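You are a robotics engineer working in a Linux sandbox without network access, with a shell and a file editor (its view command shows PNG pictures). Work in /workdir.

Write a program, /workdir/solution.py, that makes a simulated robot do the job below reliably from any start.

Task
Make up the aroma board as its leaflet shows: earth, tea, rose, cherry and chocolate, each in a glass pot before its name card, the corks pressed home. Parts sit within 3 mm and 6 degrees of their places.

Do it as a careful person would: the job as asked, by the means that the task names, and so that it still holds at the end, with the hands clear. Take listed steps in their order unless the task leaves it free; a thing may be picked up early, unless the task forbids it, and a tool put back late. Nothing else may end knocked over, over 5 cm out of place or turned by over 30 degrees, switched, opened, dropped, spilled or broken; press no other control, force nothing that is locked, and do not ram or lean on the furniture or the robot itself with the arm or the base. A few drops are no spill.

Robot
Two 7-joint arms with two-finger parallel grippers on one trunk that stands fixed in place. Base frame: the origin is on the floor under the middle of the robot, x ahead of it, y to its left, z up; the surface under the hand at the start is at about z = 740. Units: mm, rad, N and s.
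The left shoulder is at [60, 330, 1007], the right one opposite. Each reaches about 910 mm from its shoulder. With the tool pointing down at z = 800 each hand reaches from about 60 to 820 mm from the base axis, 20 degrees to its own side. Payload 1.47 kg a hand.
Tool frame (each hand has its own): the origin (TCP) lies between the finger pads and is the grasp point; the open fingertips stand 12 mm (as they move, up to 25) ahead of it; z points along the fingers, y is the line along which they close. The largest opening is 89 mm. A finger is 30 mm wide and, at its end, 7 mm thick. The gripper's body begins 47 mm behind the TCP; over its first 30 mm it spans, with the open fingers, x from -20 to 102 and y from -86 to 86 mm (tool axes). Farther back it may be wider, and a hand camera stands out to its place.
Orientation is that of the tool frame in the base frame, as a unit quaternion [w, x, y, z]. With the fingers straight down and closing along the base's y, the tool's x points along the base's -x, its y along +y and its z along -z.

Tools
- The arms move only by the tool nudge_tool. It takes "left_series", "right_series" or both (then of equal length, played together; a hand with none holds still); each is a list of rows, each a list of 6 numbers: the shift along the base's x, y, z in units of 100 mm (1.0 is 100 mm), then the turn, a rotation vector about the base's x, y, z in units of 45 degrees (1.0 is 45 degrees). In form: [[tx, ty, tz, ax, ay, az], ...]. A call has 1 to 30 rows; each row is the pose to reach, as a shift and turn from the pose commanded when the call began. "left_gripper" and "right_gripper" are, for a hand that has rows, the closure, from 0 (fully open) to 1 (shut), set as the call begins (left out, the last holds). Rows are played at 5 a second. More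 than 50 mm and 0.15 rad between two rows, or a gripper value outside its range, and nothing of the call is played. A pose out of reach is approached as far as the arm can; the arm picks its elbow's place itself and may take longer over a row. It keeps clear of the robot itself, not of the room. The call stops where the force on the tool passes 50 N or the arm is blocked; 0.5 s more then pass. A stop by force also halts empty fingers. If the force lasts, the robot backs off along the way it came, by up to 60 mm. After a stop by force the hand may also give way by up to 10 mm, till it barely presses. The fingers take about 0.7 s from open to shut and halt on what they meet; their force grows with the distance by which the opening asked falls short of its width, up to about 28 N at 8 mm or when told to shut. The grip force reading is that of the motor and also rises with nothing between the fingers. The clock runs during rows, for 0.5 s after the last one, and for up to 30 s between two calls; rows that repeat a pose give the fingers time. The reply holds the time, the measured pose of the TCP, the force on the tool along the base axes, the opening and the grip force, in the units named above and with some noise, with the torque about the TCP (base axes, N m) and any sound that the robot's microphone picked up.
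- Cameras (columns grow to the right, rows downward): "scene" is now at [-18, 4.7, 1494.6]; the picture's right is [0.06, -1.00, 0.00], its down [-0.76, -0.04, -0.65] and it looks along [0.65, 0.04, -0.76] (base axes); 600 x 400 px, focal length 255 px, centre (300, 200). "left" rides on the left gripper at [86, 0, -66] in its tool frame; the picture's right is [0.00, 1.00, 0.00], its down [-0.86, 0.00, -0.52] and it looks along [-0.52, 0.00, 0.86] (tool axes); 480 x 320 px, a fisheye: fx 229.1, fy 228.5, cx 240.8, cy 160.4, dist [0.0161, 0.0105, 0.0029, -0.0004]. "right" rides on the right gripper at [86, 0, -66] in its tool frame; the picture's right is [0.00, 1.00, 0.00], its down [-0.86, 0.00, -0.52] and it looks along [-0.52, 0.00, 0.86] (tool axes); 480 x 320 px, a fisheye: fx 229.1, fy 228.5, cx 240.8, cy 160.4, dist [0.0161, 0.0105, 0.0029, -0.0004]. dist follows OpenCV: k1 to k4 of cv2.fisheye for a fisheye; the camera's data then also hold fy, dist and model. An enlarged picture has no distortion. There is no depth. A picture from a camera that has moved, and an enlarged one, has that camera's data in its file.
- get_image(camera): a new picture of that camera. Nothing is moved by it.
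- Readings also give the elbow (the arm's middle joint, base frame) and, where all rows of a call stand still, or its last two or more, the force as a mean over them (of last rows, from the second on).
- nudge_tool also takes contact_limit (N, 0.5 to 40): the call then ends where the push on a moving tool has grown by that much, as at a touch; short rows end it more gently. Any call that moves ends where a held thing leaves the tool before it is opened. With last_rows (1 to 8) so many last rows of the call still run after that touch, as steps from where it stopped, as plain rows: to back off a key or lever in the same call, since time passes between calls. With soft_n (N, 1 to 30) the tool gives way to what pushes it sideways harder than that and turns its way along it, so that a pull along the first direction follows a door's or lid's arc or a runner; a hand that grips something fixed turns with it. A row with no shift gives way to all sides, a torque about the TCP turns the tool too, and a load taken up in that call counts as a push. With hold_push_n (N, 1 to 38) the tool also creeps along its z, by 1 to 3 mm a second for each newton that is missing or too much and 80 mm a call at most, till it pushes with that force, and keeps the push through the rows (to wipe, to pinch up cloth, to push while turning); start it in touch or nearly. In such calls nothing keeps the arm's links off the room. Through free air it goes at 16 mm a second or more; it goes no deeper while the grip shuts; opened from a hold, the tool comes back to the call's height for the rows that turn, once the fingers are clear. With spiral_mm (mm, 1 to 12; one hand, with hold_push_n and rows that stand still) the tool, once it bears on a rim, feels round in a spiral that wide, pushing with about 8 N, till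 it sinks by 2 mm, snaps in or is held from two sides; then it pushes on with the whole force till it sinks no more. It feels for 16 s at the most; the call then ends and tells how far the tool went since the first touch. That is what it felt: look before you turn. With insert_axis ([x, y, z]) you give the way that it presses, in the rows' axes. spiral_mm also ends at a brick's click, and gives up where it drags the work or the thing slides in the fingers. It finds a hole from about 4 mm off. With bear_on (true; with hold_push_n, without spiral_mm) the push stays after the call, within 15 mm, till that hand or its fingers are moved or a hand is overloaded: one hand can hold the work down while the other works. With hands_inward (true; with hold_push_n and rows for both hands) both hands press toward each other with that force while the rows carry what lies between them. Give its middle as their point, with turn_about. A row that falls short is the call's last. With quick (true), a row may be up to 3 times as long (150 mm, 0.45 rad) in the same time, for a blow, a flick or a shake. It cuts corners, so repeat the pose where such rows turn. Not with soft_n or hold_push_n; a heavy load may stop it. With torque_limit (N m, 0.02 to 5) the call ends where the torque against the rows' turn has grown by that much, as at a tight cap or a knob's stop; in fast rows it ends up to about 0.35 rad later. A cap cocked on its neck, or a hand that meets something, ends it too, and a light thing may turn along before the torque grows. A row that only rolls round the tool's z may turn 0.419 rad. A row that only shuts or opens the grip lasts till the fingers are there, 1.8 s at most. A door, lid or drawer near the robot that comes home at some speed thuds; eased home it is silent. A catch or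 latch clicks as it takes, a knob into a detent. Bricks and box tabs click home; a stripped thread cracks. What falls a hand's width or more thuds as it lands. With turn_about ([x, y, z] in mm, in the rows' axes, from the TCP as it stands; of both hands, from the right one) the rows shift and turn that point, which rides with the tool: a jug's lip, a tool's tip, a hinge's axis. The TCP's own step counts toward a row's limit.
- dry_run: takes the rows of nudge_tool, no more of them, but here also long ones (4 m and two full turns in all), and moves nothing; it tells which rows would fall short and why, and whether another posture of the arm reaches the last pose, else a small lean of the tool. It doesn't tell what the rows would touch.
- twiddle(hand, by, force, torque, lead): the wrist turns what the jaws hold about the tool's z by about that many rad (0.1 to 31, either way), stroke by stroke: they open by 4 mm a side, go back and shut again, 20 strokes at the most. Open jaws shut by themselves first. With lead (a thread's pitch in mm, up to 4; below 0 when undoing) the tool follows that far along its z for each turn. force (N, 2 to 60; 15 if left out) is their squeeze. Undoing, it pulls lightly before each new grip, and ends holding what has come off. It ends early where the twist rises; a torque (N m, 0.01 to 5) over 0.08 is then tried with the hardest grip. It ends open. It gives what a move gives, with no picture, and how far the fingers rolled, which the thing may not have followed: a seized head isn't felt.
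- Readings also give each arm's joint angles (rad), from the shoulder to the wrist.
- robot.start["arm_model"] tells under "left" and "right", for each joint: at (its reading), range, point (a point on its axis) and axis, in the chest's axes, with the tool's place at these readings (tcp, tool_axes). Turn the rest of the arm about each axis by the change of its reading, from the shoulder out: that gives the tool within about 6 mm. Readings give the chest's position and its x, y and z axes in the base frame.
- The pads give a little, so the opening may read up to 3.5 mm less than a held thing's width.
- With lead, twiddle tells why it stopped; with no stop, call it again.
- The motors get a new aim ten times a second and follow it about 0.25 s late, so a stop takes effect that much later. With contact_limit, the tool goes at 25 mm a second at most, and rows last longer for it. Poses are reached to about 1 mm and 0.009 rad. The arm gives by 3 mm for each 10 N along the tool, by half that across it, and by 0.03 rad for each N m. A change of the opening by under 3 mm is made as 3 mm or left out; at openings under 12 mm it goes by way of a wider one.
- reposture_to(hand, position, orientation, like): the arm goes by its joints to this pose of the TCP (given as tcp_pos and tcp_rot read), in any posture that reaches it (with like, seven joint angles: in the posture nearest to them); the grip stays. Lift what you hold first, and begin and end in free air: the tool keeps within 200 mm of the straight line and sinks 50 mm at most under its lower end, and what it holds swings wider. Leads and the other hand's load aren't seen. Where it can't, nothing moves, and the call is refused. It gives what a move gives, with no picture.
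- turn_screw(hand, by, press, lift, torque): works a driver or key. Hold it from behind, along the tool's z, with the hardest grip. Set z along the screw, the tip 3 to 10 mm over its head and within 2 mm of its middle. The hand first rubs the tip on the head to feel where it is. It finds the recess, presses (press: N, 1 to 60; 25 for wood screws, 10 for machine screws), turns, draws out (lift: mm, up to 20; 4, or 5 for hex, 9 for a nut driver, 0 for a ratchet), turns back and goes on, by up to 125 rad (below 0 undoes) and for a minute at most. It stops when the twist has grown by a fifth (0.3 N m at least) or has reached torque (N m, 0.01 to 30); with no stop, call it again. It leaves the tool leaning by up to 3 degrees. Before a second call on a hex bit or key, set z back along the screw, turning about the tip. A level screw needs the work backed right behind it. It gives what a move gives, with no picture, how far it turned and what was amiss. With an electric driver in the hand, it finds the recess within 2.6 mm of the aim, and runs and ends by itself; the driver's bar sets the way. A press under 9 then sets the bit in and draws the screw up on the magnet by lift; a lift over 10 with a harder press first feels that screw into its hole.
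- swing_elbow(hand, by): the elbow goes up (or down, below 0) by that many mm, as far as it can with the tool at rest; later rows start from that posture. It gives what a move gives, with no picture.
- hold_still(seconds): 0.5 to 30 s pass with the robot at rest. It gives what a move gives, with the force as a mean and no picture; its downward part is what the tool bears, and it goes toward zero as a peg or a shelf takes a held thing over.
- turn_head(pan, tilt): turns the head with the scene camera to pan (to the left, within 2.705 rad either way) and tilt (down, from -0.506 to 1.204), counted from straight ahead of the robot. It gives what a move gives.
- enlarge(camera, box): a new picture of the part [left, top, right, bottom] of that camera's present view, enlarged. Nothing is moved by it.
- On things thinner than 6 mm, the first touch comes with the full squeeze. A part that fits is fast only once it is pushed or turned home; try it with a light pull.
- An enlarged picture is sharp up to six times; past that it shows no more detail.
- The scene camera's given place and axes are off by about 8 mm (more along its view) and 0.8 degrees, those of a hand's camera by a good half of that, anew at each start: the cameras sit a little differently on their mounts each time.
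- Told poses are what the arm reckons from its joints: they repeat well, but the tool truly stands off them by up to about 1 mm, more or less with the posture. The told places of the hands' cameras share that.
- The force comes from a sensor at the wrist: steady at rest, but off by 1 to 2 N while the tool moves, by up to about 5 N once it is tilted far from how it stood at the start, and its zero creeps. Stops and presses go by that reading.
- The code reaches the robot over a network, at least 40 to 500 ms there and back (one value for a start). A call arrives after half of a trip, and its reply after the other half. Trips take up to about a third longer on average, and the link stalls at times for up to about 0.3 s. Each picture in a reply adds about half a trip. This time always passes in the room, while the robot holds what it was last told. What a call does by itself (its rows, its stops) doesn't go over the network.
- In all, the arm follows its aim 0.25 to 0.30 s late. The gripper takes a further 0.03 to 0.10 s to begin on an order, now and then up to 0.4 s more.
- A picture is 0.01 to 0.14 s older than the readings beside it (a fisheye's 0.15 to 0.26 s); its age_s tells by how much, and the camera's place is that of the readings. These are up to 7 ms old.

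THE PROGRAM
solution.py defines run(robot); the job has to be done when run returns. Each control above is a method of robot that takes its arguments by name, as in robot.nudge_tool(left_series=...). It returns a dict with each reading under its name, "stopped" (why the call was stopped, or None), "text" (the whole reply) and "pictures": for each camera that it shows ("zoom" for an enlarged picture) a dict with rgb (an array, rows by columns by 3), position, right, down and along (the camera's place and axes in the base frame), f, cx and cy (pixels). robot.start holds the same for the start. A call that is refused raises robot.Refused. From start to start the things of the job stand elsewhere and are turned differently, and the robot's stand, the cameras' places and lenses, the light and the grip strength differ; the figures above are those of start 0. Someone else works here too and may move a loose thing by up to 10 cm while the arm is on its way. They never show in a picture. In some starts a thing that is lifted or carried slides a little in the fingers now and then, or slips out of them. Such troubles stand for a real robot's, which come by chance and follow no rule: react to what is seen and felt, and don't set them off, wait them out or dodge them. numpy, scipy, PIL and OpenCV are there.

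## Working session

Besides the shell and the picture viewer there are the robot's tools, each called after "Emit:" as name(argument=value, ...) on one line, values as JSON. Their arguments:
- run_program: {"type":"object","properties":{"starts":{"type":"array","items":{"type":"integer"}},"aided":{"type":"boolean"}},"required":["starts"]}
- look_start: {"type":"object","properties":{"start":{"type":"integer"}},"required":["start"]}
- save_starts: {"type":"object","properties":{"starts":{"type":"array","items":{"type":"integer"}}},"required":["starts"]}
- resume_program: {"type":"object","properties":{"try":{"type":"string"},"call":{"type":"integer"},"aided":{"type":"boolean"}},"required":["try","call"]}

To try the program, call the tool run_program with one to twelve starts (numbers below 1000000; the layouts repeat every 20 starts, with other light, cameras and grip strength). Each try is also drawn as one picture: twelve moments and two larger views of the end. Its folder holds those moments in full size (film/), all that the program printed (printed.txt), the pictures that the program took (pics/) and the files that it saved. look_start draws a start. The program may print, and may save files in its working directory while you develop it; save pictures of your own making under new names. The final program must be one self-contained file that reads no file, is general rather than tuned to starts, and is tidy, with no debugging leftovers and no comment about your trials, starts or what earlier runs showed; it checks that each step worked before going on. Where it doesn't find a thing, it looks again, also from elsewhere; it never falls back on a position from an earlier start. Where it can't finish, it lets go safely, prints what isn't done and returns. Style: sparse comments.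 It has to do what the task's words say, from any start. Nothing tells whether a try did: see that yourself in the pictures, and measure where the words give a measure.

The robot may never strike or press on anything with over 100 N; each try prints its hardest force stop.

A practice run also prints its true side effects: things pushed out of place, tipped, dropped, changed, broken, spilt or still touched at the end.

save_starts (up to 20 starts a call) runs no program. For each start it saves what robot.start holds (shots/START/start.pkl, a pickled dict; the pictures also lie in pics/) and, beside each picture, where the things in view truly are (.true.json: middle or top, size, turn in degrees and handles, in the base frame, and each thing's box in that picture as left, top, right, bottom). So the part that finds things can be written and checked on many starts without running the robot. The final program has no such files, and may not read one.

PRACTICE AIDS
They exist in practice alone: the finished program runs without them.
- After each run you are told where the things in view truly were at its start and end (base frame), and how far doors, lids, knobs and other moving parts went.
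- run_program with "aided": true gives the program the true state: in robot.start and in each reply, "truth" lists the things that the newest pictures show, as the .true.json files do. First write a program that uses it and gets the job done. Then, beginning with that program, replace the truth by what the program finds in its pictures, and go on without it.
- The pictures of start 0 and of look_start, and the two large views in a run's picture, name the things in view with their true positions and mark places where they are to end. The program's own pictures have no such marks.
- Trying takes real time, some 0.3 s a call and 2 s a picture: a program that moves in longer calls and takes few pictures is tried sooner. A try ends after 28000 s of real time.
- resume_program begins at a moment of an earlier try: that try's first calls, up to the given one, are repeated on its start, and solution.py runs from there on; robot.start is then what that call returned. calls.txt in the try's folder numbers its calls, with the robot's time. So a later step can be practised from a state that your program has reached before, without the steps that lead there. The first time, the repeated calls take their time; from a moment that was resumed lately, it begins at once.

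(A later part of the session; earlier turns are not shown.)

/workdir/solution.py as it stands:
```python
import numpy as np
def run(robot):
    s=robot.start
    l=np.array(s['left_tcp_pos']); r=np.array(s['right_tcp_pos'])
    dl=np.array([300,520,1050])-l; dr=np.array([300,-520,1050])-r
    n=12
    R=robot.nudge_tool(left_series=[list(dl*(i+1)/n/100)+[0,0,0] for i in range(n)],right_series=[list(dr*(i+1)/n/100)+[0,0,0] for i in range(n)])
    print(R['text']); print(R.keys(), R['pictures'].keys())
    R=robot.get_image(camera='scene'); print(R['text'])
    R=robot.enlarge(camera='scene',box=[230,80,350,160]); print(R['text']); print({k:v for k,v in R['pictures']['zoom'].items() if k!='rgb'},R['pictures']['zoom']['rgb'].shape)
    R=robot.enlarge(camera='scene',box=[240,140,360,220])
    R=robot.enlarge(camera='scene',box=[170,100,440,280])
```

```bash
cd /workdir; cat > devlib.py <<'E'
import numpy as np, pickle
from scipy.spatial.transform import Rotation as Rot
DOWN=np.array([[-1.,0,0],[0,1,0],[0,0,-1]])
def q2R(q): return Rot.from_quat([q[1],q[2],q[3],q[0]]).as_matrix()
def R2q(R):
    q=Rot.from_matrix(R).as_quat(); return [float(q[3]),float(q[0]),float(q[1]),float(q[2])]
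def rz(d): return Rot.from_euler('z',d,degrees=True).as_matrix()
def ry(d): return Rot.from_euler('y',d,degrees=True).as_matrix()
def rx(d): return Rot.from_euler('x',d,degrees=True).as_matrix()
class Dev:
    def __init__(s,robot):
        s.r=robot; s.last=robot.start; s.log=[]
    def pose(s,h): return np.array(s.last[h+'_tcp_pos']), q2R(s.last[h+'_tcp_rot'])
    def rows(s,h,p,R,n=None,step=40):
        p0,R0=s.pose(h); d=np.array(p,float)-p0; w=Rot.from_matrix(R@R0.T).as_rotvec() if R is not None else np.zeros(3)
        n=n or max(1,int(np.ceil(max(np.linalg.norm(d)/step,np.linalg.norm(w)/0.13))))
        return [[float(v) for v in np.r_[d/100,w/(np.pi/4)]*(i+1)/n] for i in range(n)]
    def move(s,h,p,R=None,grip=None,step=40,hold=0,**kw):
        while True:
            rows=s.rows(h,p,R,step=step); more=len(rows)+hold>30
            rows=rows[:30] if more else rows+[rows[-1]]*hold
            a={h+'_series':rows}
            if grip is not None: a[h+'_gripper']=grip
            s.last=s.r.nudge_tool(**a,**kw)
            if not more or s.last['stopped']: break
        L=s.last
        print('move',h,np.round(p,1),'->',L[h+'_tcp_pos'],L[h+'_tcp_rot'],'F',L[h+'_wrist_force'],'w',L[h+'_gripper_width'],L[h+'_grasp_force'],'stop',L['stopped'],'j',L[h+'_joint angles'],'t',L['time_s'])
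        return L
    def pic(s,c,box=None,tag=''):
        r=s.r.get_image(camera=c) if box is None else s.r.enlarge(camera=c,box=box)
        p=r['pictures'][c if box is None else 'zoom']
        s.log.append(dict(cam=c,box=box,tag=tag,pic=p,state={k:v for k,v in s.last.items() if k not in('pictures','text')},truth=r.get('truth')))
        return p
    def save(s,name='log.pkl'): pickle.dump(s.log,open(name,'wb'))
E
cat > explore1.py <<'E'
def run(robot):
    D=Dev(robot)
    D.move('left',[300,520,1050],DOWN)
    D.move('right',[300,-520,1050],DOWN)
    for b in ([252,88,302,121],[295,88,345,121],[252,120,302,153],[295,120,345,153]): D.pic('scene',b)
    D.move('right',[560,-100,1000],DOWN)
    D.move('right',[640,50,920],DOWN); D.pic('right'); D.pic('right',[120,60,360,220])
    D.move('right',[620,50,900],ry(31)@DOWN); D.pic('right'); D.pic('right',[120,40,360,200])
    D.move('right',[560,-250,900],DOWN); D.pic('right')
    D.move('right',[470,-330,820],ry(-45)@DOWN); D.pic('right'); D.pic('right',[160,60,320,167])
    D.move('right',[450,-330,950],ry(-45)@DOWN)
    D.move('right',[640,50,900],ry(-40)@DOWN); D.pic('right'); D.pic('right',[120,60,360,220]);D.pic('right',[120,0,360,160])
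    D.move('right',[420,110,830],ry(-40)@DOWN); D.pic('right'); D.pic('right',[160,60,320,167])
    D.save()
E
cat devlib.py explore1.py > solution.py
```

```text
(no output)
```

Emit:
run_program(starts=[0])

```text
start 0: the program ran to its end; ended at 29 s after 26 calls; force stops 0; side effects: none; picture: runs/004_start0/film.png
truly, at the start (base frame, mm): small glass pot middle [493.0, 110.0, 776.0], turned -105.0 degrees; earth clod middle [510.0, 14.0, 761.0], turned -58.0 degrees; earth name card middle [756.0, 50.0, 790.0], turned -90.0 degrees; small glass pot middle [596.0, 336.0, 776.0], turned 120.0 degrees; pressed tea ball middle [494.0, 326.0, 760.0], turned 100.0 degrees; tea name card middle [756.0, -110.0, 790.0], turned -90.0 degrees; small glass pot middle [679.0, 406.0, 776.0], turned -26.0 degrees; dried rose bud middle [517.0, -129.0, 763.0], turned 127.0 degrees; rose name card middle [756.0, 210.0, 790.0], turned -90.0 degrees; small glass pot middle [796.0, 312.0, 776.0], turned 30.0 degrees; cherry middle [416.0, 235.0, 751.0], turned -69.0 degrees; cherry name card middle [756.0, -30.0, 790.0], turned -90.0 degrees; small glass pot middle [509.0, 407.0, 776.0], turned -73.0 degrees; chocolate praline middle [464.0, -32.0, 749.0], turned -158.0 degrees; chocolate name card middle [756.0, 130.0, 790.0], turned -90.0 degrees; wide cork stopper middle [542.0, -364.0, 752.0], turned 158.0 degrees
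truly, at the end (base frame, mm): small glass pot middle [493.0, 110.0, 776.0], turned -105.0 degrees; earth clod middle [510.0, 14.0, 761.0], turned -58.0 degrees; earth name card middle [756.0, 50.0, 790.0], turned -90.0 degrees; small glass pot middle [596.0, 336.0, 776.0], turned 120.0 degrees; pressed tea ball middle [494.0, 326.0, 760.0], turned 100.0 degrees; tea name card middle [756.0, -110.0, 790.0], turned -90.0 degrees; small glass pot middle [679.0, 406.0, 776.0], turned -26.0 degrees; dried rose bud middle [517.0, -129.0, 763.0], turned 127.0 degrees; rose name card middle [756.0, 210.0, 790.0], turned -90.0 degrees; small glass pot middle [796.0, 312.0, 776.0], turned 30.0 degrees; cherry middle [416.0, 235.0, 751.0], turned -69.0 degrees; cherry name card middle [756.0, -30.0, 790.0], turned -90.0 degrees; small glass pot middle [509.0, 407.0, 776.0], turned -73.0 degrees; chocolate praline middle [464.0, -32.0, 749.0], turned -158.0 degrees; chocolate name card middle [756.0, 130.0, 790.0], turned -90.0 degrees; wide cork stopper middle [542.0, -364.0, 752.0], turned 158.0 degrees
move left [ 300  520 1050] -> [300.7, 519.2, 1050.3] [0.001, 0.0, 1.0, -0.001] F [0.1, 0.1, 0.1] w 88.8 0.0 stop None j [-1.189, -0.653, 0.38, 2.33, 0.232, 1.433, 2.229] t 2.5
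move right [ 300 -520 1050] -> [300.1, -520.3, 1049.8] [0.0, 0.0, 1.0, 0.001] F [-0.2, 0.0, 0.0] w 88.8 0.0 stop None j [0.855, -1.243, -0.791, 2.248, -0.789, 1.894, -2.909] t 6.0
move right [ 560 -100 1000] -> [560.4, -99.7, 1000.5] [-0.001, 0.001, 1.0, -0.002] F [-0.1, 0.0, -0.4] w 88.8 0.0 stop None j [2.621, -0.559, -1.897, 1.593, -0.538, 1.384, -2.356] t 10.9
move right [640  50 920] -> [618.8, 10.0, 941.0] [0.001, 0.0, 1.0, 0.003] F [0.1, 0.2, -0.2] w 88.8 0.2 stop None j [3.06, -1.189, -1.625, 1.072, -1.204, 1.698, -2.138] t 12.7
move right [620  50 900] -> [618.8, 9.9, 941.1] [0.001, 0.0, 1.0, 0.003] F [0.2, -0.1, -0.4] w 88.8 0.0 stop None j [3.06, -1.187, -1.627, 1.072, -1.204, 1.698, -2.138] t 14.3
move right [ 560 -250  900] -> [559.6, -249.8, 900.3] [0.001, -0.003, 1.0, 0.0] F [-0.5, 0.5, -0.1] w 88.8 0.1 stop None j [2.117, -1.227, -1.426, 1.908, -1.199, 1.587, -2.234] t 17.2
move right [ 470 -330  820] -> [469.8, -330.1, 820.3] [0.382, 0.004, 0.924, 0.002] F [-0.8, -0.4, -0.5] w 88.8 0.1 stop None j [1.23, -1.422, -1.702, 2.834, -2.386, 0.991, -1.922] t 19.8
move right [ 450 -330  950] -> [450.0, -329.8, 949.3] [0.383, -0.002, 0.924, -0.001] F [-0.9, -0.7, -0.6] w 88.8 0.1 stop None j [1.098, -1.454, -1.134, 2.878, -1.77, 1.087, -2.121] t 22.2
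move right [640  50 900] -> [641.2, 49.5, 899.8] [0.345, 0.002, 0.939, -0.004] F [-0.2, -0.6, -0.2] w 88.8 0.0 stop None j [2.901, -1.168, -1.716, 1.665, -1.892, 1.312, -1.62] t 25.2
move right [420 110 830] -> [419.4, 109.6, 830.0] [0.34, 0.0, 0.94, 0.003] F [-0.7, -0.3, -0.4] w 88.8 0.0 stop None j [3.06, -1.182, -1.682, 2.077, -1.918, 1.574, -1.115] t 28.2
```

```bash
cd /workdir; ls runs/004_start0 runs/004_start0/pics; cat > sheet.py <<'E'
import sys,glob
from PIL import Image, ImageDraw
def sheet(files,out,cols=2,w=None):
    ims=[Image.open(f).convert('RGB') if isinstance(f,str) else Image.fromarray(f) for f in files]
    if w: ims=[i.resize((w,int(i.height*w/i.width)),Image.LANCZOS) for i in ims]
    W=max(i.width for i in ims);H=max(i.height for i in ims)
    rows=(len(ims)+cols-1)//cols
    S=Image.new('RGB',(W*cols,H*rows))
    for k,i in enumerate(ims):
        S.paste(i,(k%cols*W,k//cols*H))
        if isinstance(files[k],str): ImageDraw.Draw(S).text((k%cols*W+3,k//cols*H+3),files[k].replace('runs/','').replace('/pics','')[-32:],fill=(255,255,0))
    S.save(out)
if __name__=='__main__':
    sheet(sys.argv[3:],sys.argv[1],int(sys.argv[2]))
E
mkdir -p v; cd /workdir; F=$(ls runs/004_start0/pics/*.png | tail -n +4); python sheet.py v/a.png 2 $(echo "$F" | head -4); python sheet.py v/b.png 3 $(echo "$F" | tail -n +5)
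```

```text
runs/004_start0:
calls.txt
film
film.png
log.pkl
pics
printed.txt
solution.py

runs/004_start0/pics:
000_left.json
000_left.png
000_right.json
000_right.png
000_scene.json
000_scene.png
004_zoom.json
004_zoom.png
005_zoom.json
005_zoom.png
006_zoom.json
006_zoom.png
007_zoom.json
007_zoom.png
011_right.json
011_right.png
012_zoom.json
012_zoom.png
014_right.json
014_right.png
015_zoom.json
015_zoom.png
017_right.json
017_right.png
020_right.json
020_right.png
021_zoom.json
021_zoom.png
025_right.json
025_right.png
026_zoom.json
026_zoom.png
027_zoom.json
027_zoom.png
029_right.json
029_right.png
030_zoom.json
030_zoom.png
```

View /workdir/v/a.png

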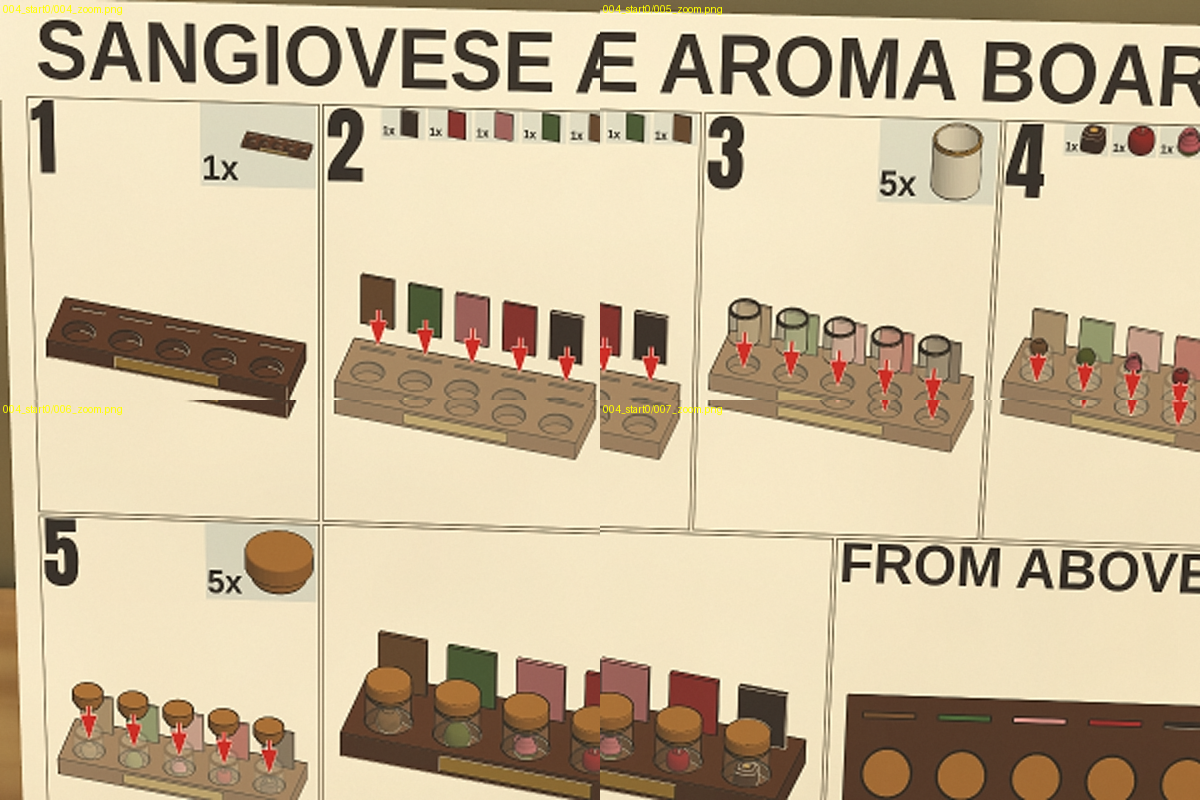

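View /workdir/v/b.png

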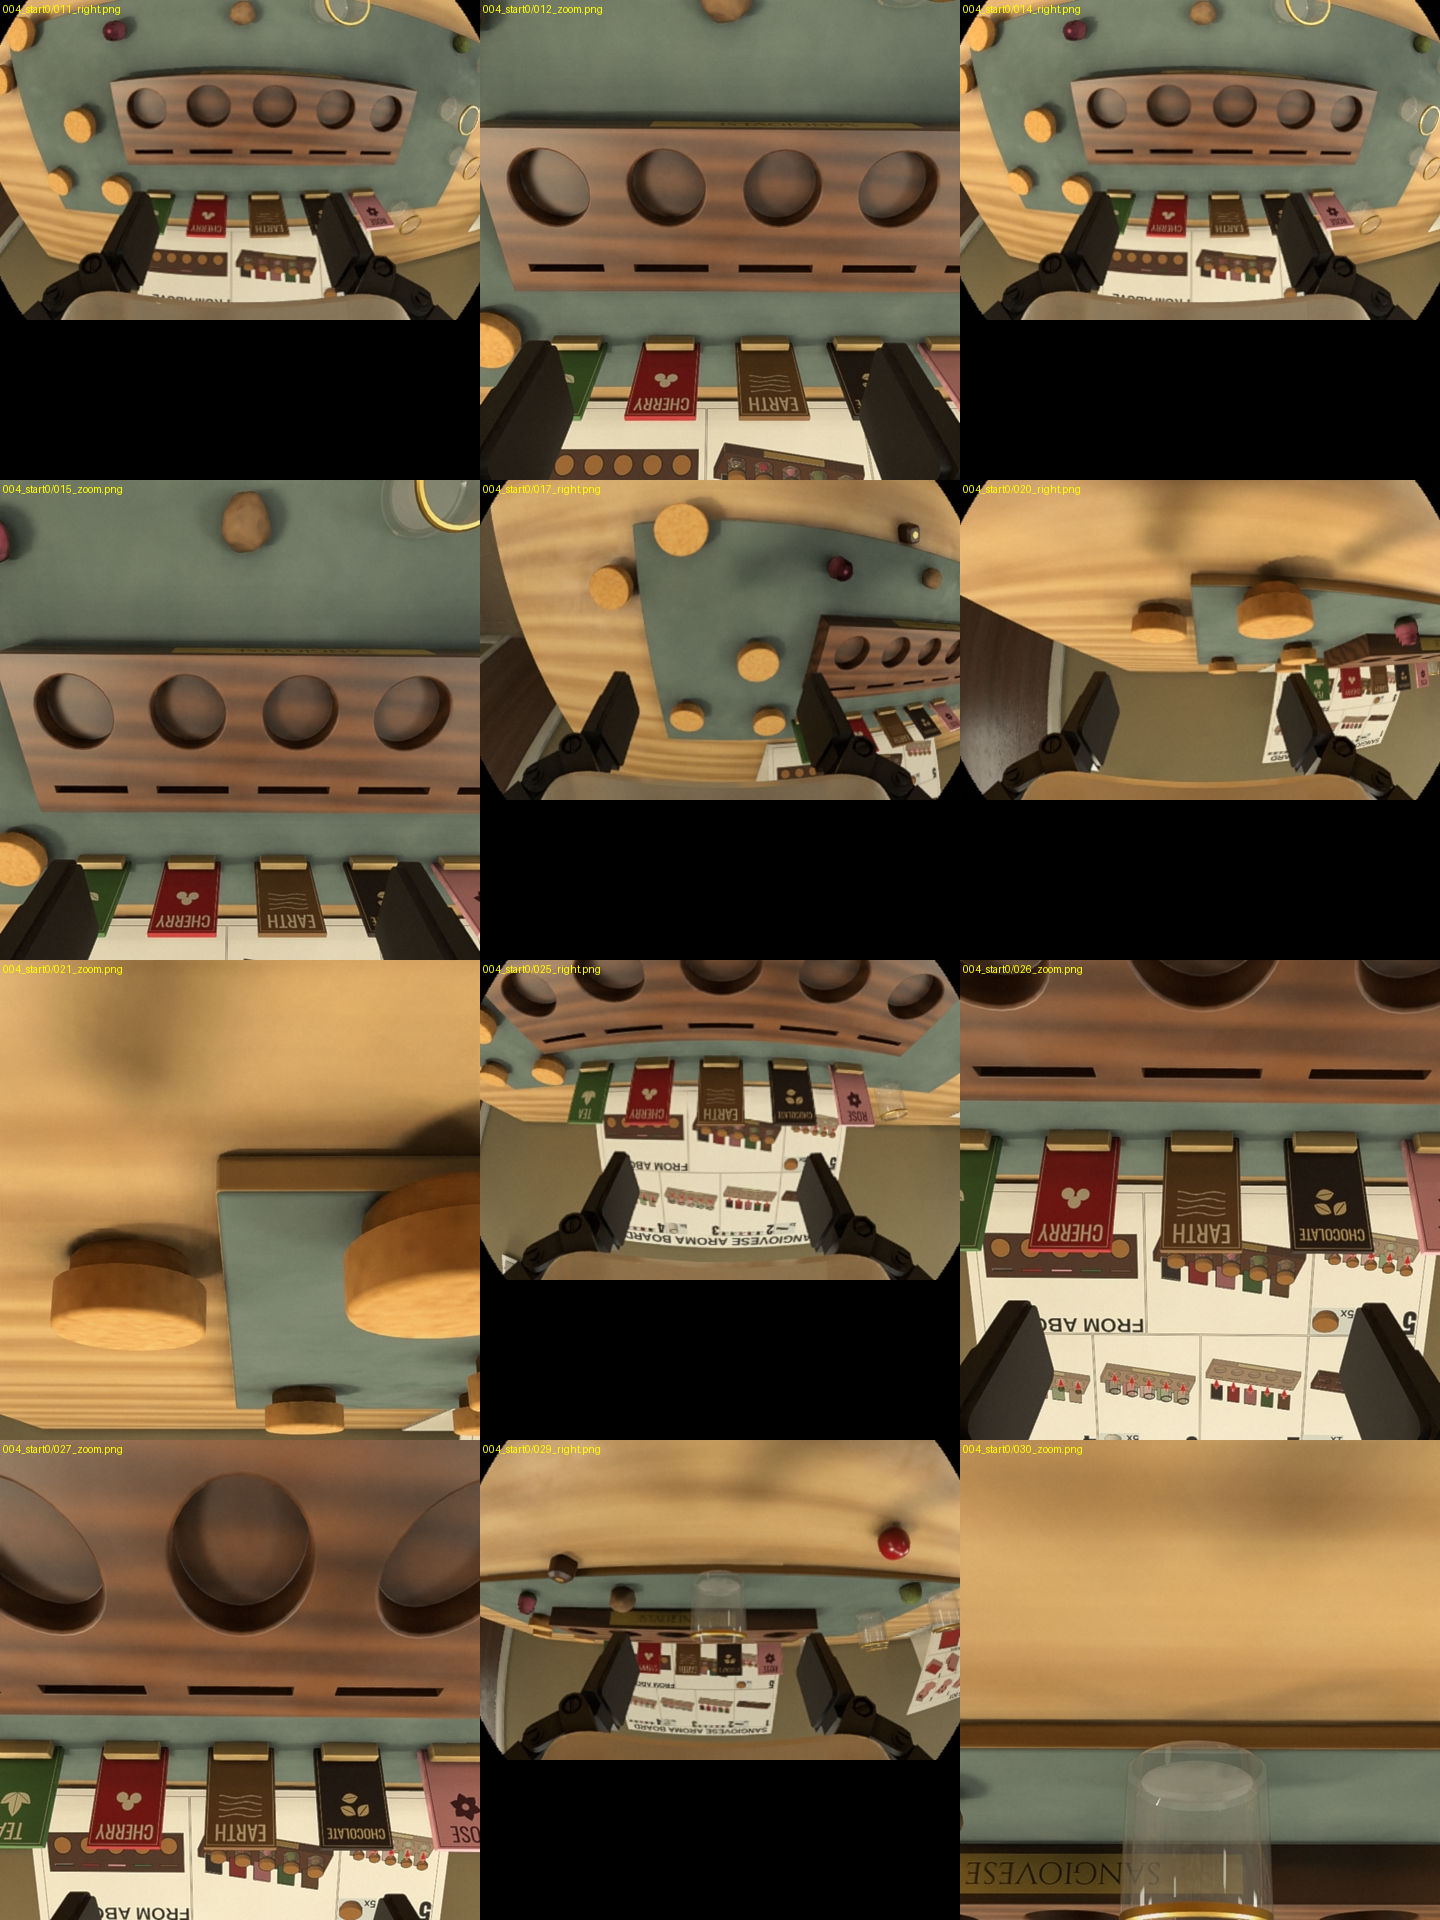

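```bash
cd /workdir; for f in 011_right 012_zoom 015_zoom 021_zoom 027_zoom; do cat runs/004_start0/pics/$f.json; echo; done
cat > kin0.py <<'E'
import pickle, numpy as np
from devlib import *
np.set_printoptions(precision=2,suppress=True,linewidth=200)
for s in (0,1,5):
  d=pickle.load(open(f'shots/{s}/start.pkl','rb'))
  for h in ('left','right'):
    m=d['arm_model'][h]; P=np.array(m['point']); A=np.array(m['axis']); q=-np.array(m['at'])
    R=np.eye(3); t=np.zeros(3); out=[]
    for i in range(7):
        a=A[i]/np.linalg.norm(A[i])
        out.append((R@P[i]+t,R@a))
        Ri=Rot.from_rotvec(a*q[i]).as_matrix()
        t=t+R@(P[i]-Ri@P[i]); R=R@Ri
    print(s,h); 
    if s==0:
        for p,a in out: print('  ',p,a)
    print('  tcp',R@m['tcp']+t,(R@np.array(m['tool_axes']).T).T.ravel())
E
python kin0.py
```

```text
{"position": [531.6, 9.3, 1007.3], "right": [0.0001, 1.0, 0.0068], "down": [0.8544, -0.0036, 0.5196], "along": [0.5196, 0.0057, -0.8544], "f": 229.1, "cx": 240.8, "cy": 160.4, "fy": 228.5, "dist": [0.0161, 0.0105, 0.0029, -0.0004], "model": "fisheye", "age_s": 0.239}
{"position": [531.3, 9.5, 1007.0], "right": [-0.0007, 1.0, 0.0063], "down": [0.8542, -0.0026, 0.5198], "along": [0.5198, 0.0057, -0.8542], "f": 389.8, "cx": 241.7, "cy": 283.5, "age_s": 0.232}
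{"position": [531.2, 9.6, 1007.1], "right": [-0.0009, 1.0, 0.0064], "down": [0.8542, -0.0025, 0.5198], "along": [0.5198, 0.0059, -0.8542], "f": 377.4, "cx": 241.8, "cy": 324.4, "age_s": 0.213}
{"position": [361.0, -329.6, 806.2], "right": [0.0075, 1.0, 0.0054], "down": [0.2423, -0.007, 0.9702], "along": [0.9702, -0.006, -0.2423], "f": 618.1, "cx": 242.3, "cy": 381.6, "age_s": 0.223}
{"position": [530.8, 50.1, 894.5], "right": [0.0017, 1.0, -0.0021], "down": [0.3176, 0.0014, 0.9482], "along": [0.9482, -0.0023, -0.3176], "f": 345.7, "cx": 241.7, "cy": 401.2, "age_s": 0.227}
0 left
   [ 60. 330.   0.] [ 0.  0. -1.]
   [ 60. 330.   0.] [-0.  1.  0.]
   [ 60.05 329.98 292.97] [-0. -0. -1.]
   [112.51 329.97 292.97] [-0.  1. -0.]
   [ 34.98 330.   635.46] [ 0. -0. -1.]
   [ 34.98 330.   635.46] [ 0.  1. -0.]
   [-41.02 329.98 732.44] [ 0. -0. -1.]
  tcp [-41.11 329.97 882.24] [-1. -0. -0. -0. -1.  0. -0.  0.  1.]
0 right
   [  60. -330.    0.] [0. 0. 1.]
   [  60. -330.    0.] [-0.  1.  0.]
   [  60.03 -330.02  292.97] [ 0. -0.  1.]
   [ 112.52 -329.93  293.04] [-0.  1. -0.]
   [  35.11 -330.04  635.55] [-0.  0.  1.]
   [  35.11 -330.04  635.55] [-0.  1.  0.]
   [ -40.9  -330.04  732.55] [ 0. -0.  1.]
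  tcp [ -40.88 -330.08  882.35] [-1. -0.  0.  0. -1. -0.  0. -0.  1.]
1 left
  tcp [-40.99 330.06 882.28] [-1.  0.  0. -0. -1. -0.  0. -0.  1.]
1 right
  tcp [ -41.14 -329.93  882.29] [-1.  0. -0. -0. -1. -0. -0. -0.  1.]
5 left
  tcp [-41.03 329.87 882.23] [-1. -0.  0.  0. -1. -0.  0. -0.  1.]
5 right
  tcp [ -40.96 -330.13  882.23] [-1.  0. -0. -0. -1. -0. -0. -0.  1.]
```

```bash
cd /workdir; cat > kin.py <<'E'
import numpy as np
from scipy.spatial.transform import Rotation as Rot
class Kin:
    def __init__(s,start,h):
        m=start['arm_model'][h]
        C=np.array(start['chest axes']).T; c=np.array(start['chest position'])
        s.P=np.array(m['point'])@C.T+c; s.A=np.array(m['axis'])@C.T; s.A/=np.linalg.norm(s.A,axis=1)[:,None]
        s.at=np.array(m['at']); s.lim=np.array(m['range']); s.tcp=C@m['tcp']+c; s.R0=C@np.array(m['tool_axes']).T
    def fk(s,q):
        R=np.eye(3); t=np.zeros(3); P=[];A=[]
        for i in range(7):
            P.append(R@s.P[i]+t); A.append(R@s.A[i])
            Ri=Rot.from_rotvec(s.A[i]*(q[i]-s.at[i])).as_matrix()
            t=t+R@(s.P[i]-Ri@s.P[i]); R=R@Ri
        return R@s.tcp+t,R@s.R0,np.array(P),np.array(A)
    def ik(s,p,R,q0,like=None,it=80):
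        q=np.array(q0,float); like=q.copy() if like is None else np.array(like)
        for k in range(it):
            x,Rx,P,A=s.fk(q)
            e=np.r_[(p-x)/300,Rot.from_matrix(R@Rx.T).as_rotvec()]
            J=np.vstack([np.cross(A,x-P).T/300,A.T])
            Ji=J.T@np.linalg.inv(J@J.T+1e-3*np.eye(6))
            d=Ji@e+(np.eye(7)-Ji@J)@(like-q)*(0.2 if k<it-20 else 0)
            d*=min(1,0.3/np.abs(d).max())
            q=np.clip(q+d,s.lim[:,0]+.05,s.lim[:,1]-.05)
        x,Rx,P,A=s.fk(q)
        return q,np.linalg.norm(p-x)+100*np.linalg.norm(Rot.from_matrix(R@Rx.T).as_rotvec()),P
E
cat > k1.py <<'E'
import pickle
from devlib import *; from kin import *
np.set_printoptions(precision=2,suppress=True,linewidth=200)
d=pickle.load(open('shots/0/start.pkl','rb'))
def F(th,yaw=0): return rz(yaw)@ry(-th)@rz(180)@DOWN
print(F(30))
for h,sg in (('right',-1),('left',1)):
    K=Kin(d,h)
    for p,th in (((756,0,830),35),((756,0,900),35),((630,0,800),20),((630,0,900),20),((450,-100*sg*-1,770),10),((450,330*sg,770),0),((400,450*sg,1000),20),((630,-228*sg,830),35),((800,330*sg,800),25)):
        for like in ([0.3,0.4,0,1.5,0,1.2,0],[-0.5,0.9,1.0,1.5,-0.8,1.2,0]):
            q,e,P=K.ik(np.array(p),F(th),like)
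            print(h,p,th,q,round(e,1),P[3])
E
python k1.py
```

```text
[[ 0.87 -0.    0.5 ]
 [-0.   -1.    0.  ]
 [ 0.5  -0.   -0.87]]
right (756, 0, 830) 35 [ 0.74  0.93 -0.37  1.34 -0.09  0.38  0.67] 0.0 [ 268.12 -165.2  1142.39]
right (756, 0, 830) 35 [ 0.03  1.06  0.76  1.24 -1.38  0.79  1.23] 0.0 [ 333.33 -285.33 1116.89]
right (756, 0, 900) 35 [ 0.7   0.81 -0.31  1.32 -0.17  0.51  0.67] 0.0 [ 259.17 -182.84 1172.72]
right (756, 0, 900) 35 [ 0.02  0.96  0.8   1.23 -1.26  0.86  1.13] 0.0 [ 319.91 -286.8  1146.11]
right (630, 0, 800) 20 [ 0.75  0.67 -0.22  1.72 -0.12  0.47  0.7 ] 0.0 [ 230.7  -185.71 1204.02]
right (630, 0, 800) 20 [-0.09  0.88  0.84  1.63 -1.16  0.83  1.26] 0.0 [ 310.74 -312.11 1166.89]
right (630, 0, 900) 20 [ 0.66  0.5  -0.11  1.66 -0.21  0.69  0.71] 0.0 [ 211.1  -219.07 1238.55]
right (630, 0, 900) 20 [-0.13  0.72  0.93  1.6  -0.96  0.96  1.12] 0.0 [ 280.7  -315.88 1206.58]
right (450, -100, 770) 10 [ 0.65  0.25 -0.11  2.44 -0.21  0.31  0.75] 0.0 [ 161.75 -259.51 1277.9 ]
right (450, -100, 770) 10 [-0.44  0.45  0.94  2.37 -0.97  0.53  1.28] 0.0 [ 219.34 -357.67 1257.07]
right (450, -330, 770) 0 [ 0.15  0.14 -0.15  2.54  0.05  0.46 -0.03] 0.0 [ 153.18 -323.24 1289.75]
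right (450, -330, 770) 0 [-1.1   0.3   1.04  2.52 -0.53  0.53  0.39] 0.0 [ 151.58 -409.08 1279.02]
right (400, -450, 1000) 20 [-0.05 -0.68 -0.31  2.62 -0.11  0.85 -0.27] 0.0 [ -87.08 -337.96 1265.58]
right (400, -450, 1000) 20 [-2.11  1.45  2.24  2.52 -1.11  1.53  0.52] 0.0 [ -52.41 -596.64 1075.78]
right (630, 228, 830) 35 [ 1.02  1.16 -0.34  0.85 -0.24  0.79  1.09] 0.0 [ 224.96  -92.13 1077.87]
right (630, 228, 830) 35 [ 0.62  1.24  0.68  0.78 -1.3   1.07  1.35] 0.0 [ 276.61 -133.1  1062.94]
right (800, -330, 800) 25 [ 0.04  0.87 -0.05  1.42  0.08  0.42 -0.05] 0.0 [ 317.22 -321.73 1157.07]
right (800, -330, 800) 25 [-0.52  1.05  0.75  1.35 -1.01  0.65  0.54] 0.0 [ 314.77 -434.45 1120.52]
left (756, 0, 830) 35 [ 0.74  0.93 -0.37  1.34 -0.09  0.38  0.67] 0.0 [ 268.02  165.65 1141.96]
left (756, 0, 830) 35 [ 0.03  1.06  0.76  1.24 -1.38  0.79  1.23] 0.0 [ 333.09  285.36 1116.45]
left (756, 0, 900) 35 [ 0.7   0.81 -0.3   1.31 -0.17  0.51  0.67] 0.0 [ 259.11  183.2  1172.27]
left (756, 0, 900) 35 [ 0.02  0.96  0.79  1.23 -1.26  0.86  1.13] 0.0 [ 319.74  286.84 1145.65]
left (630, 0, 800) 20 [ 0.75  0.68 -0.22  1.71 -0.12  0.48  0.7 ] 0.0 [ 230.57  186.05 1203.72]
left (630, 0, 800) 20 [-0.08  0.88  0.84  1.63 -1.16  0.83  1.26] 0.0 [ 310.59  312.29 1166.54]
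left (630, 0, 900) 20 [ 0.67  0.5  -0.11  1.66 -0.21  0.7   0.71] 0.0 [ 211.03  219.33 1238.24]
left (630, 0, 900) 20 [-0.13  0.72  0.93  1.6  -0.96  0.96  1.12] 0.0 [ 280.66  316.07 1206.2 ]
left (450, 100, 770) 10 [ 0.65  0.25 -0.11  2.44 -0.21  0.31  0.75] 0.0 [ 161.61  259.83 1277.74]
left (450, 100, 770) 10 [-0.44  0.45  0.94  2.37 -0.97  0.53  1.29] 0.0 [ 219.39  358.17 1256.78]
left (450, 330, 770) 0 [ 0.15  0.14 -0.15  2.54  0.05  0.46 -0.03] 0.0 [ 152.97  323.65 1289.66]
left (450, 330, 770) 0 [-1.1   0.3   1.04  2.52 -0.53  0.53  0.39] 0.0 [ 151.45  409.75 1278.83]
left (400, 450, 1000) 20 [-0.05 -0.68 -0.31  2.62 -0.11  0.85 -0.27] 0.0 [ -87.26  338.4  1265.54]
left (400, 450, 1000) 20 [-2.11  1.45  2.24  2.52 -1.11  1.53  0.52] 0.0 [ -52.35  597.11 1075.85]
left (630, -228, 830) 35 [ 1.02  1.17 -0.34  0.84 -0.24  0.79  1.09] 0.0 [ 225.07   92.62 1076.79]
left (630, -228, 830) 35 [ 0.63  1.25  0.68  0.77 -1.3   1.07  1.35] 0.0 [ 275.89  132.88 1061.94]
left (800, 330, 800) 25 [ 0.04  0.87 -0.05  1.42  0.08  0.42 -0.05] 0.0 [ 317.02  322.07 1156.81]
left (800, 330, 800) 25 [-0.52  1.05  0.75  1.35 -1.01  0.65  0.54] 0.0 [ 314.64  434.67 1120.24]
```

```bash
cd /workdir; cat >> devlib.py <<'E'
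def F(th,yaw=0): return rz(yaw)@ry(-th)@rz(180)@DOWN
def repost(D,h,p,R,like):
    D.last=L=D.r.reposture_to(hand=h,position=[float(v) for v in p],orientation=R2q(R),like=like)
    print('repost',h,L[h+'_tcp_pos'],L[h+'_tcp_rot'],L[h+'_joint angles'],L[h+'_elbow'],L['time_s'],L['stopped'])
E
cat > explore2.py <<'E'
def run(robot):
    D=Dev(robot)
    repost(D,'left',[380,600,1020],F(20,20),[-1.4,1.0,1.4,2.2,-1,1.2,0.5])
    repost(D,'right',[380,-600,1020],F(20,-20),[-1.4,1.0,1.4,2.2,-1,1.2,0.5])
    D.pic('scene'); D.pic('scene',[170,100,440,280])
    for h,sg in (('right',-1),('left',1)):
        D.move(h,[600,50,980],F(31)); D.pic(h); D.pic(h,[120,60,360,220])
        D.move(h,[620,50,880],F(31)); D.pic(h); D.pic(h,[120,60,360,220])
        D.move(h,[620,50+sg*100,880],F(31)); D.pic(h,[120,60,360,220])
        D.move(h,[620,50-sg*100,880],F(31)); D.pic(h,[120,60,360,220])
        D.move(h,[600,50+sg*40,900],F(31,-sg*70)); D.pic(h,[120,60,360,220])
        D.move(h,[640,50+sg*40,920],F(10,sg*30)); D.pic(h,[120,60,360,220])
        D.move(h,[740,50,890],F(40)); D.pic(h); D.pic(h,[120,60,360,220])
        D.move(h,[480,50,880],F(15)); D.pic(h); D.pic(h,[120,60,360,220])
        D.move(h,[380,sg*600,1020],F(20,sg*20))
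    D.save()
E
cat devlib.py explore2.py > solution.py
```

```text
(no output)
```

Emit:
run_program(starts=[0])

```text
start 0: the program ran to its end; ended at 72 s after 46 calls; force stops 0; side effects: none; picture: runs/005_start0/film.png
truly, at the start (base frame, mm): small glass pot middle [493.0, 110.0, 776.0], turned -105.0 degrees; earth clod middle [510.0, 14.0, 761.0], turned -58.0 degrees; earth name card middle [756.0, 50.0, 790.0], turned -90.0 degrees; small glass pot middle [596.0, 336.0, 776.0], turned 120.0 degrees; pressed tea ball middle [494.0, 326.0, 760.0], turned 100.0 degrees; tea name card middle [756.0, -110.0, 790.0], turned -90.0 degrees; small glass pot middle [679.0, 406.0, 776.0], turned -26.0 degrees; dried rose bud middle [517.0, -129.0, 763.0], turned 127.0 degrees; rose name card middle [756.0, 210.0, 790.0], turned -90.0 degrees; small glass pot middle [796.0, 312.0, 776.0], turned 30.0 degrees; cherry middle [416.0, 235.0, 751.0], turned -69.0 degrees; cherry name card middle [756.0, -30.0, 790.0], turned -90.0 degrees; small glass pot middle [509.0, 407.0, 776.0], turned -73.0 degrees; chocolate praline middle [464.0, -32.0, 749.0], turned -158.0 degrees; chocolate name card middle [756.0, 130.0, 790.0], turned -90.0 degrees; wide cork stopper middle [542.0, -364.0, 752.0], turned 158.0 degrees
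truly, at the end (base frame, mm): small glass pot middle [493.0, 110.0, 776.0], turned -105.0 degrees; earth clod middle [510.0, 14.0, 761.0], turned -58.0 degrees; earth name card middle [756.0, 50.0, 790.0], turned -90.0 degrees; small glass pot middle [596.0, 336.0, 776.0], turned 120.0 degrees; pressed tea ball middle [494.0, 326.0, 760.0], turned 100.0 degrees; tea name card middle [756.0, -110.0, 790.0], turned -90.0 degrees; small glass pot middle [679.0, 406.0, 776.0], turned -26.0 degrees; dried rose bud middle [517.0, -129.0, 763.0], turned 127.0 degrees; rose name card middle [756.0, 210.0, 790.0], turned -90.0 degrees; small glass pot middle [796.0, 312.0, 776.0], turned 30.0 degrees; cherry middle [416.0, 235.0, 751.0], turned -69.0 degrees; cherry name card middle [756.0, -30.0, 790.0], turned -90.0 degrees; small glass pot middle [509.0, 407.0, 776.0], turned -73.0 degrees; chocolate praline middle [464.0, -32.0, 749.0], turned -158.0 degrees; chocolate name card middle [756.0, 130.0, 790.0], turned -90.0 degrees; wide cork stopper middle [542.0, -364.0, 752.0], turned 158.0 degrees

move right [600  10 900] -> [600.1, 10.0, 901.6] [-0.153, 0.79, 0.552, 0.221] F [-0.4, -0.4, 0.0] w 88.8 0.1 stop None j [-2.525, -0.407, 3.002, 1.843, 0.764, 0.602, -1.299] t 24.9
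move right [640  10 920] -> [639.4, 10.7, 919.0] [0.022, 0.962, -0.259, 0.085] F [-0.2, -0.2, 0.0] w 88.8 0.1 stop None j [-2.026, -0.883, 2.232, 1.204, 0.545, 1.227, 0.82] t 29.6
move right [740  50 890] -> [739.2, 50.9, 890.6] [0.004, 0.94, 0.0, 0.342] F [-0.6, -0.7, -0.4] w 88.8 0.1 stop None j [-2.009, -1.044, 2.279, 1.297, 0.501, 0.485, 0.424] t 32.1
move right [480  50 880] -> [480.4, 48.6, 879.7] [-0.004, 0.991, 0.001, 0.131] F [0.1, 0.2, -0.5] w 88.8 0.0 stop None j [-1.429, -0.517, 2.128, 1.984, 0.393, 0.703, 0.522] t 35.0
move right [ 380 -600 1020] -> [380.1, -599.9, 1020.5] [0.028, 0.97, -0.171, 0.17] F [0.3, -0.5, 0.1] w 88.8 0.0 stop None j [-0.731, -0.436, -0.026, 2.416, 0.169, 0.85, -0.499] t 39.9
move left [600  50 980] -> [600.3, 51.3, 980.7] [0.0, 0.963, 0.002, 0.268] F [0.2, 1.6, 0.6] w 88.8 0.0 stop None j [-1.878, -0.229, 2.37, 1.984, -0.223, 0.531, 0.714] t 44.5
move left [620  50 880] -> [620.3, 48.9, 879.9] [0.0, 0.964, -0.002, 0.266] F [0.2, 1.3, 0.9] w 88.8 0.1 stop None j [-2.032, -0.463, 2.499, 2.011, -0.056, 0.29, 0.632] t 47.4
move left [620 150 880] -> [619.6, 148.6, 879.2] [-0.001, 0.964, 0.0, 0.267] F [0.6, 1.6, 0.5] w 88.8 0.1 stop None j [-2.145, -0.335, 2.475, 2.199, -0.024, 0.171, 0.433] t 50.3
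move left [620 -50 880] -> [620.7, -47.3, 880.4] [0.001, 0.963, 0.001, 0.268] F [0.2, 1.2, 0.7] w 88.8 0.1 stop None j [-1.963, -0.627, 2.529, 1.749, -0.023, 0.438, 0.756] t 53.3
move left [600  90 900] -> [599.2, 88.3, 899.5] [0.154, 0.79, -0.551, 0.221] F [0.3, -0.4, 0.9] w 88.8 0.0 stop None j [-2.608, -0.304, 2.909, 1.981, 0.84, 0.679, -1.517] t 57.4
move left [640  90 920] -> [640.0, 90.8, 920.0] [-0.021, 0.963, 0.256, 0.083] F [0.1, 0.8, 0.2] w 88.8 0.1 stop None j [-2.012, -0.71, 2.192, 1.518, 0.49, 1.086, 0.653] t 61.3
move left [740  50 890] -> [739.8, 48.3, 890.0] [-0.001, 0.94, -0.001, 0.341] F [0.3, 1.3, 0.5] w 88.8 0.1 stop None j [-2.065, -0.857, 2.354, 1.599, 0.559, 0.293, 0.178] t 63.6
move left [480  50 880] -> [479.7, 50.6, 880.5] [0.0, 0.991, 0.003, 0.132] F [0.2, 0.6, 0.6] w 88.8 0.1 stop None j [-1.279, -0.311, 1.89, 2.258, 0.244, 0.579, 0.475] t 66.5
move left [ 380  600 1020] -> [381.4, 600.0, 1019.9] [-0.029, 0.97, 0.171, 0.173] F [0.2, 1.1, 0.4] w 88.8 0.0 stop None j [-0.81, -0.433, 0.045, 2.416, 0.218, 0.85, -0.536] t 71.8
```

```bash
cd /workdir; head -12 runs/005_start0/printed.txt; F=$(ls runs/005_start0/pics/*.png | tail -n +4); python sheet.py v/a.png 2 $(echo "$F" | head -2); python sheet.py v/b.png 3 $(echo "$F" | tail -n +3 | head -12)
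```

```text
repost left [379.8, 600.6, 1020.6] [-0.03, 0.97, 0.17, 0.17] [-2.58, 0.991, 2.154, 2.347, -0.873, 1.182, 0.293] [-110.9, 489.0, 1192.0] 3.7 None
repost right [379.4, -600.0, 1020.0] [0.03, 0.97, -0.17, 0.172] [-2.581, 0.997, 2.155, 2.354, -0.88, 1.18, 0.298] [-112.2, -489.2, 1190.0] 8.5 None
move right [600  50 980] -> [600.9, 50.2, 979.5] [0.001, 0.964, -0.003, 0.265] F [-0.1, -0.5, -0.3] w 88.8 0.1 stop None j [-1.96, -0.424, 2.566, 1.7, -0.178, 0.668, 0.819] t 13.6
move right [620  50 880] -> [620.4, 49.3, 881.1] [0.0, 0.963, 0.002, 0.268] F [-0.2, -0.4, -0.3] w 88.8 0.1 stop None j [-2.032, -0.602, 2.609, 1.744, -0.129, 0.442, 0.822] t 15.7
move right [620 -50 880] -> [619.6, -48.7, 878.7] [0.001, 0.964, 0.001, 0.267] F [-0.6, -0.4, -0.5] w 88.8 0.0 stop None j [-2.1, -0.443, 2.567, 2.011, -0.169, 0.29, 0.721] t 18.6
move right [620 150 880] -> [620.5, 148.4, 880.0] [-0.003, 0.964, 0.0, 0.266] F [-0.4, -0.2, -0.3] w 88.8 0.1 stop None j [-2.023, -0.822, 2.662, 1.354, -0.075, 0.648, 0.897] t 21.5
move right [600  10 900] -> [600.1, 10.0, 901.6] [-0.153, 0.79, 0.552, 0.221] F [-0.4, -0.4, 0.0] w 88.8 0.1 stop None j [-2.525, -0.407, 3.002, 1.843, 0.764, 0.602, -1.299] t 24.9
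move right [640  10 920] -> [639.4, 10.7, 919.0] [0.022, 0.962, -0.259, 0.085] F [-0.2, -0.2, 0.0] w 88.8 0.1 stop None j [-2.026, -0.883, 2.232, 1.204, 0.545, 1.227, 0.82] t 29.6
move right [740  50 890] -> [739.2, 50.9, 890.6] [0.004, 0.94, 0.0, 0.342] F [-0.6, -0.7, -0.4] w 88.8 0.1 stop None j [-2.009, -1.044, 2.279, 1.297, 0.501, 0.485, 0.424] t 32.1
move right [480  50 880] -> [480.4, 48.6, 879.7] [-0.004, 0.991, 0.001, 0.131] F [0.1, 0.2, -0.5] w 88.8 0.0 stop None j [-1.429, -0.517, 2.128, 1.984, 0.393, 0.703, 0.522] t 35.0
move right [ 380 -600 1020] -> [380.1, -599.9, 1020.5] [0.028, 0.97, -0.171, 0.17] F [0.3, -0.5, 0.1] w 88.8 0.0 stop None j [-0.731, -0.436, -0.026, 2.416, 0.169, 0.85, -0.499] t 39.9
move left [600  50 980] -> [600.3, 51.3, 980.7] [0.0, 0.963, 0.002, 0.268] F [0.2, 1.6, 0.6] w 88.8 0.0 stop None j [-1.878, -0.229, 2.37, 1.984, -0.223, 0.531, 0.714] t 44.5
```

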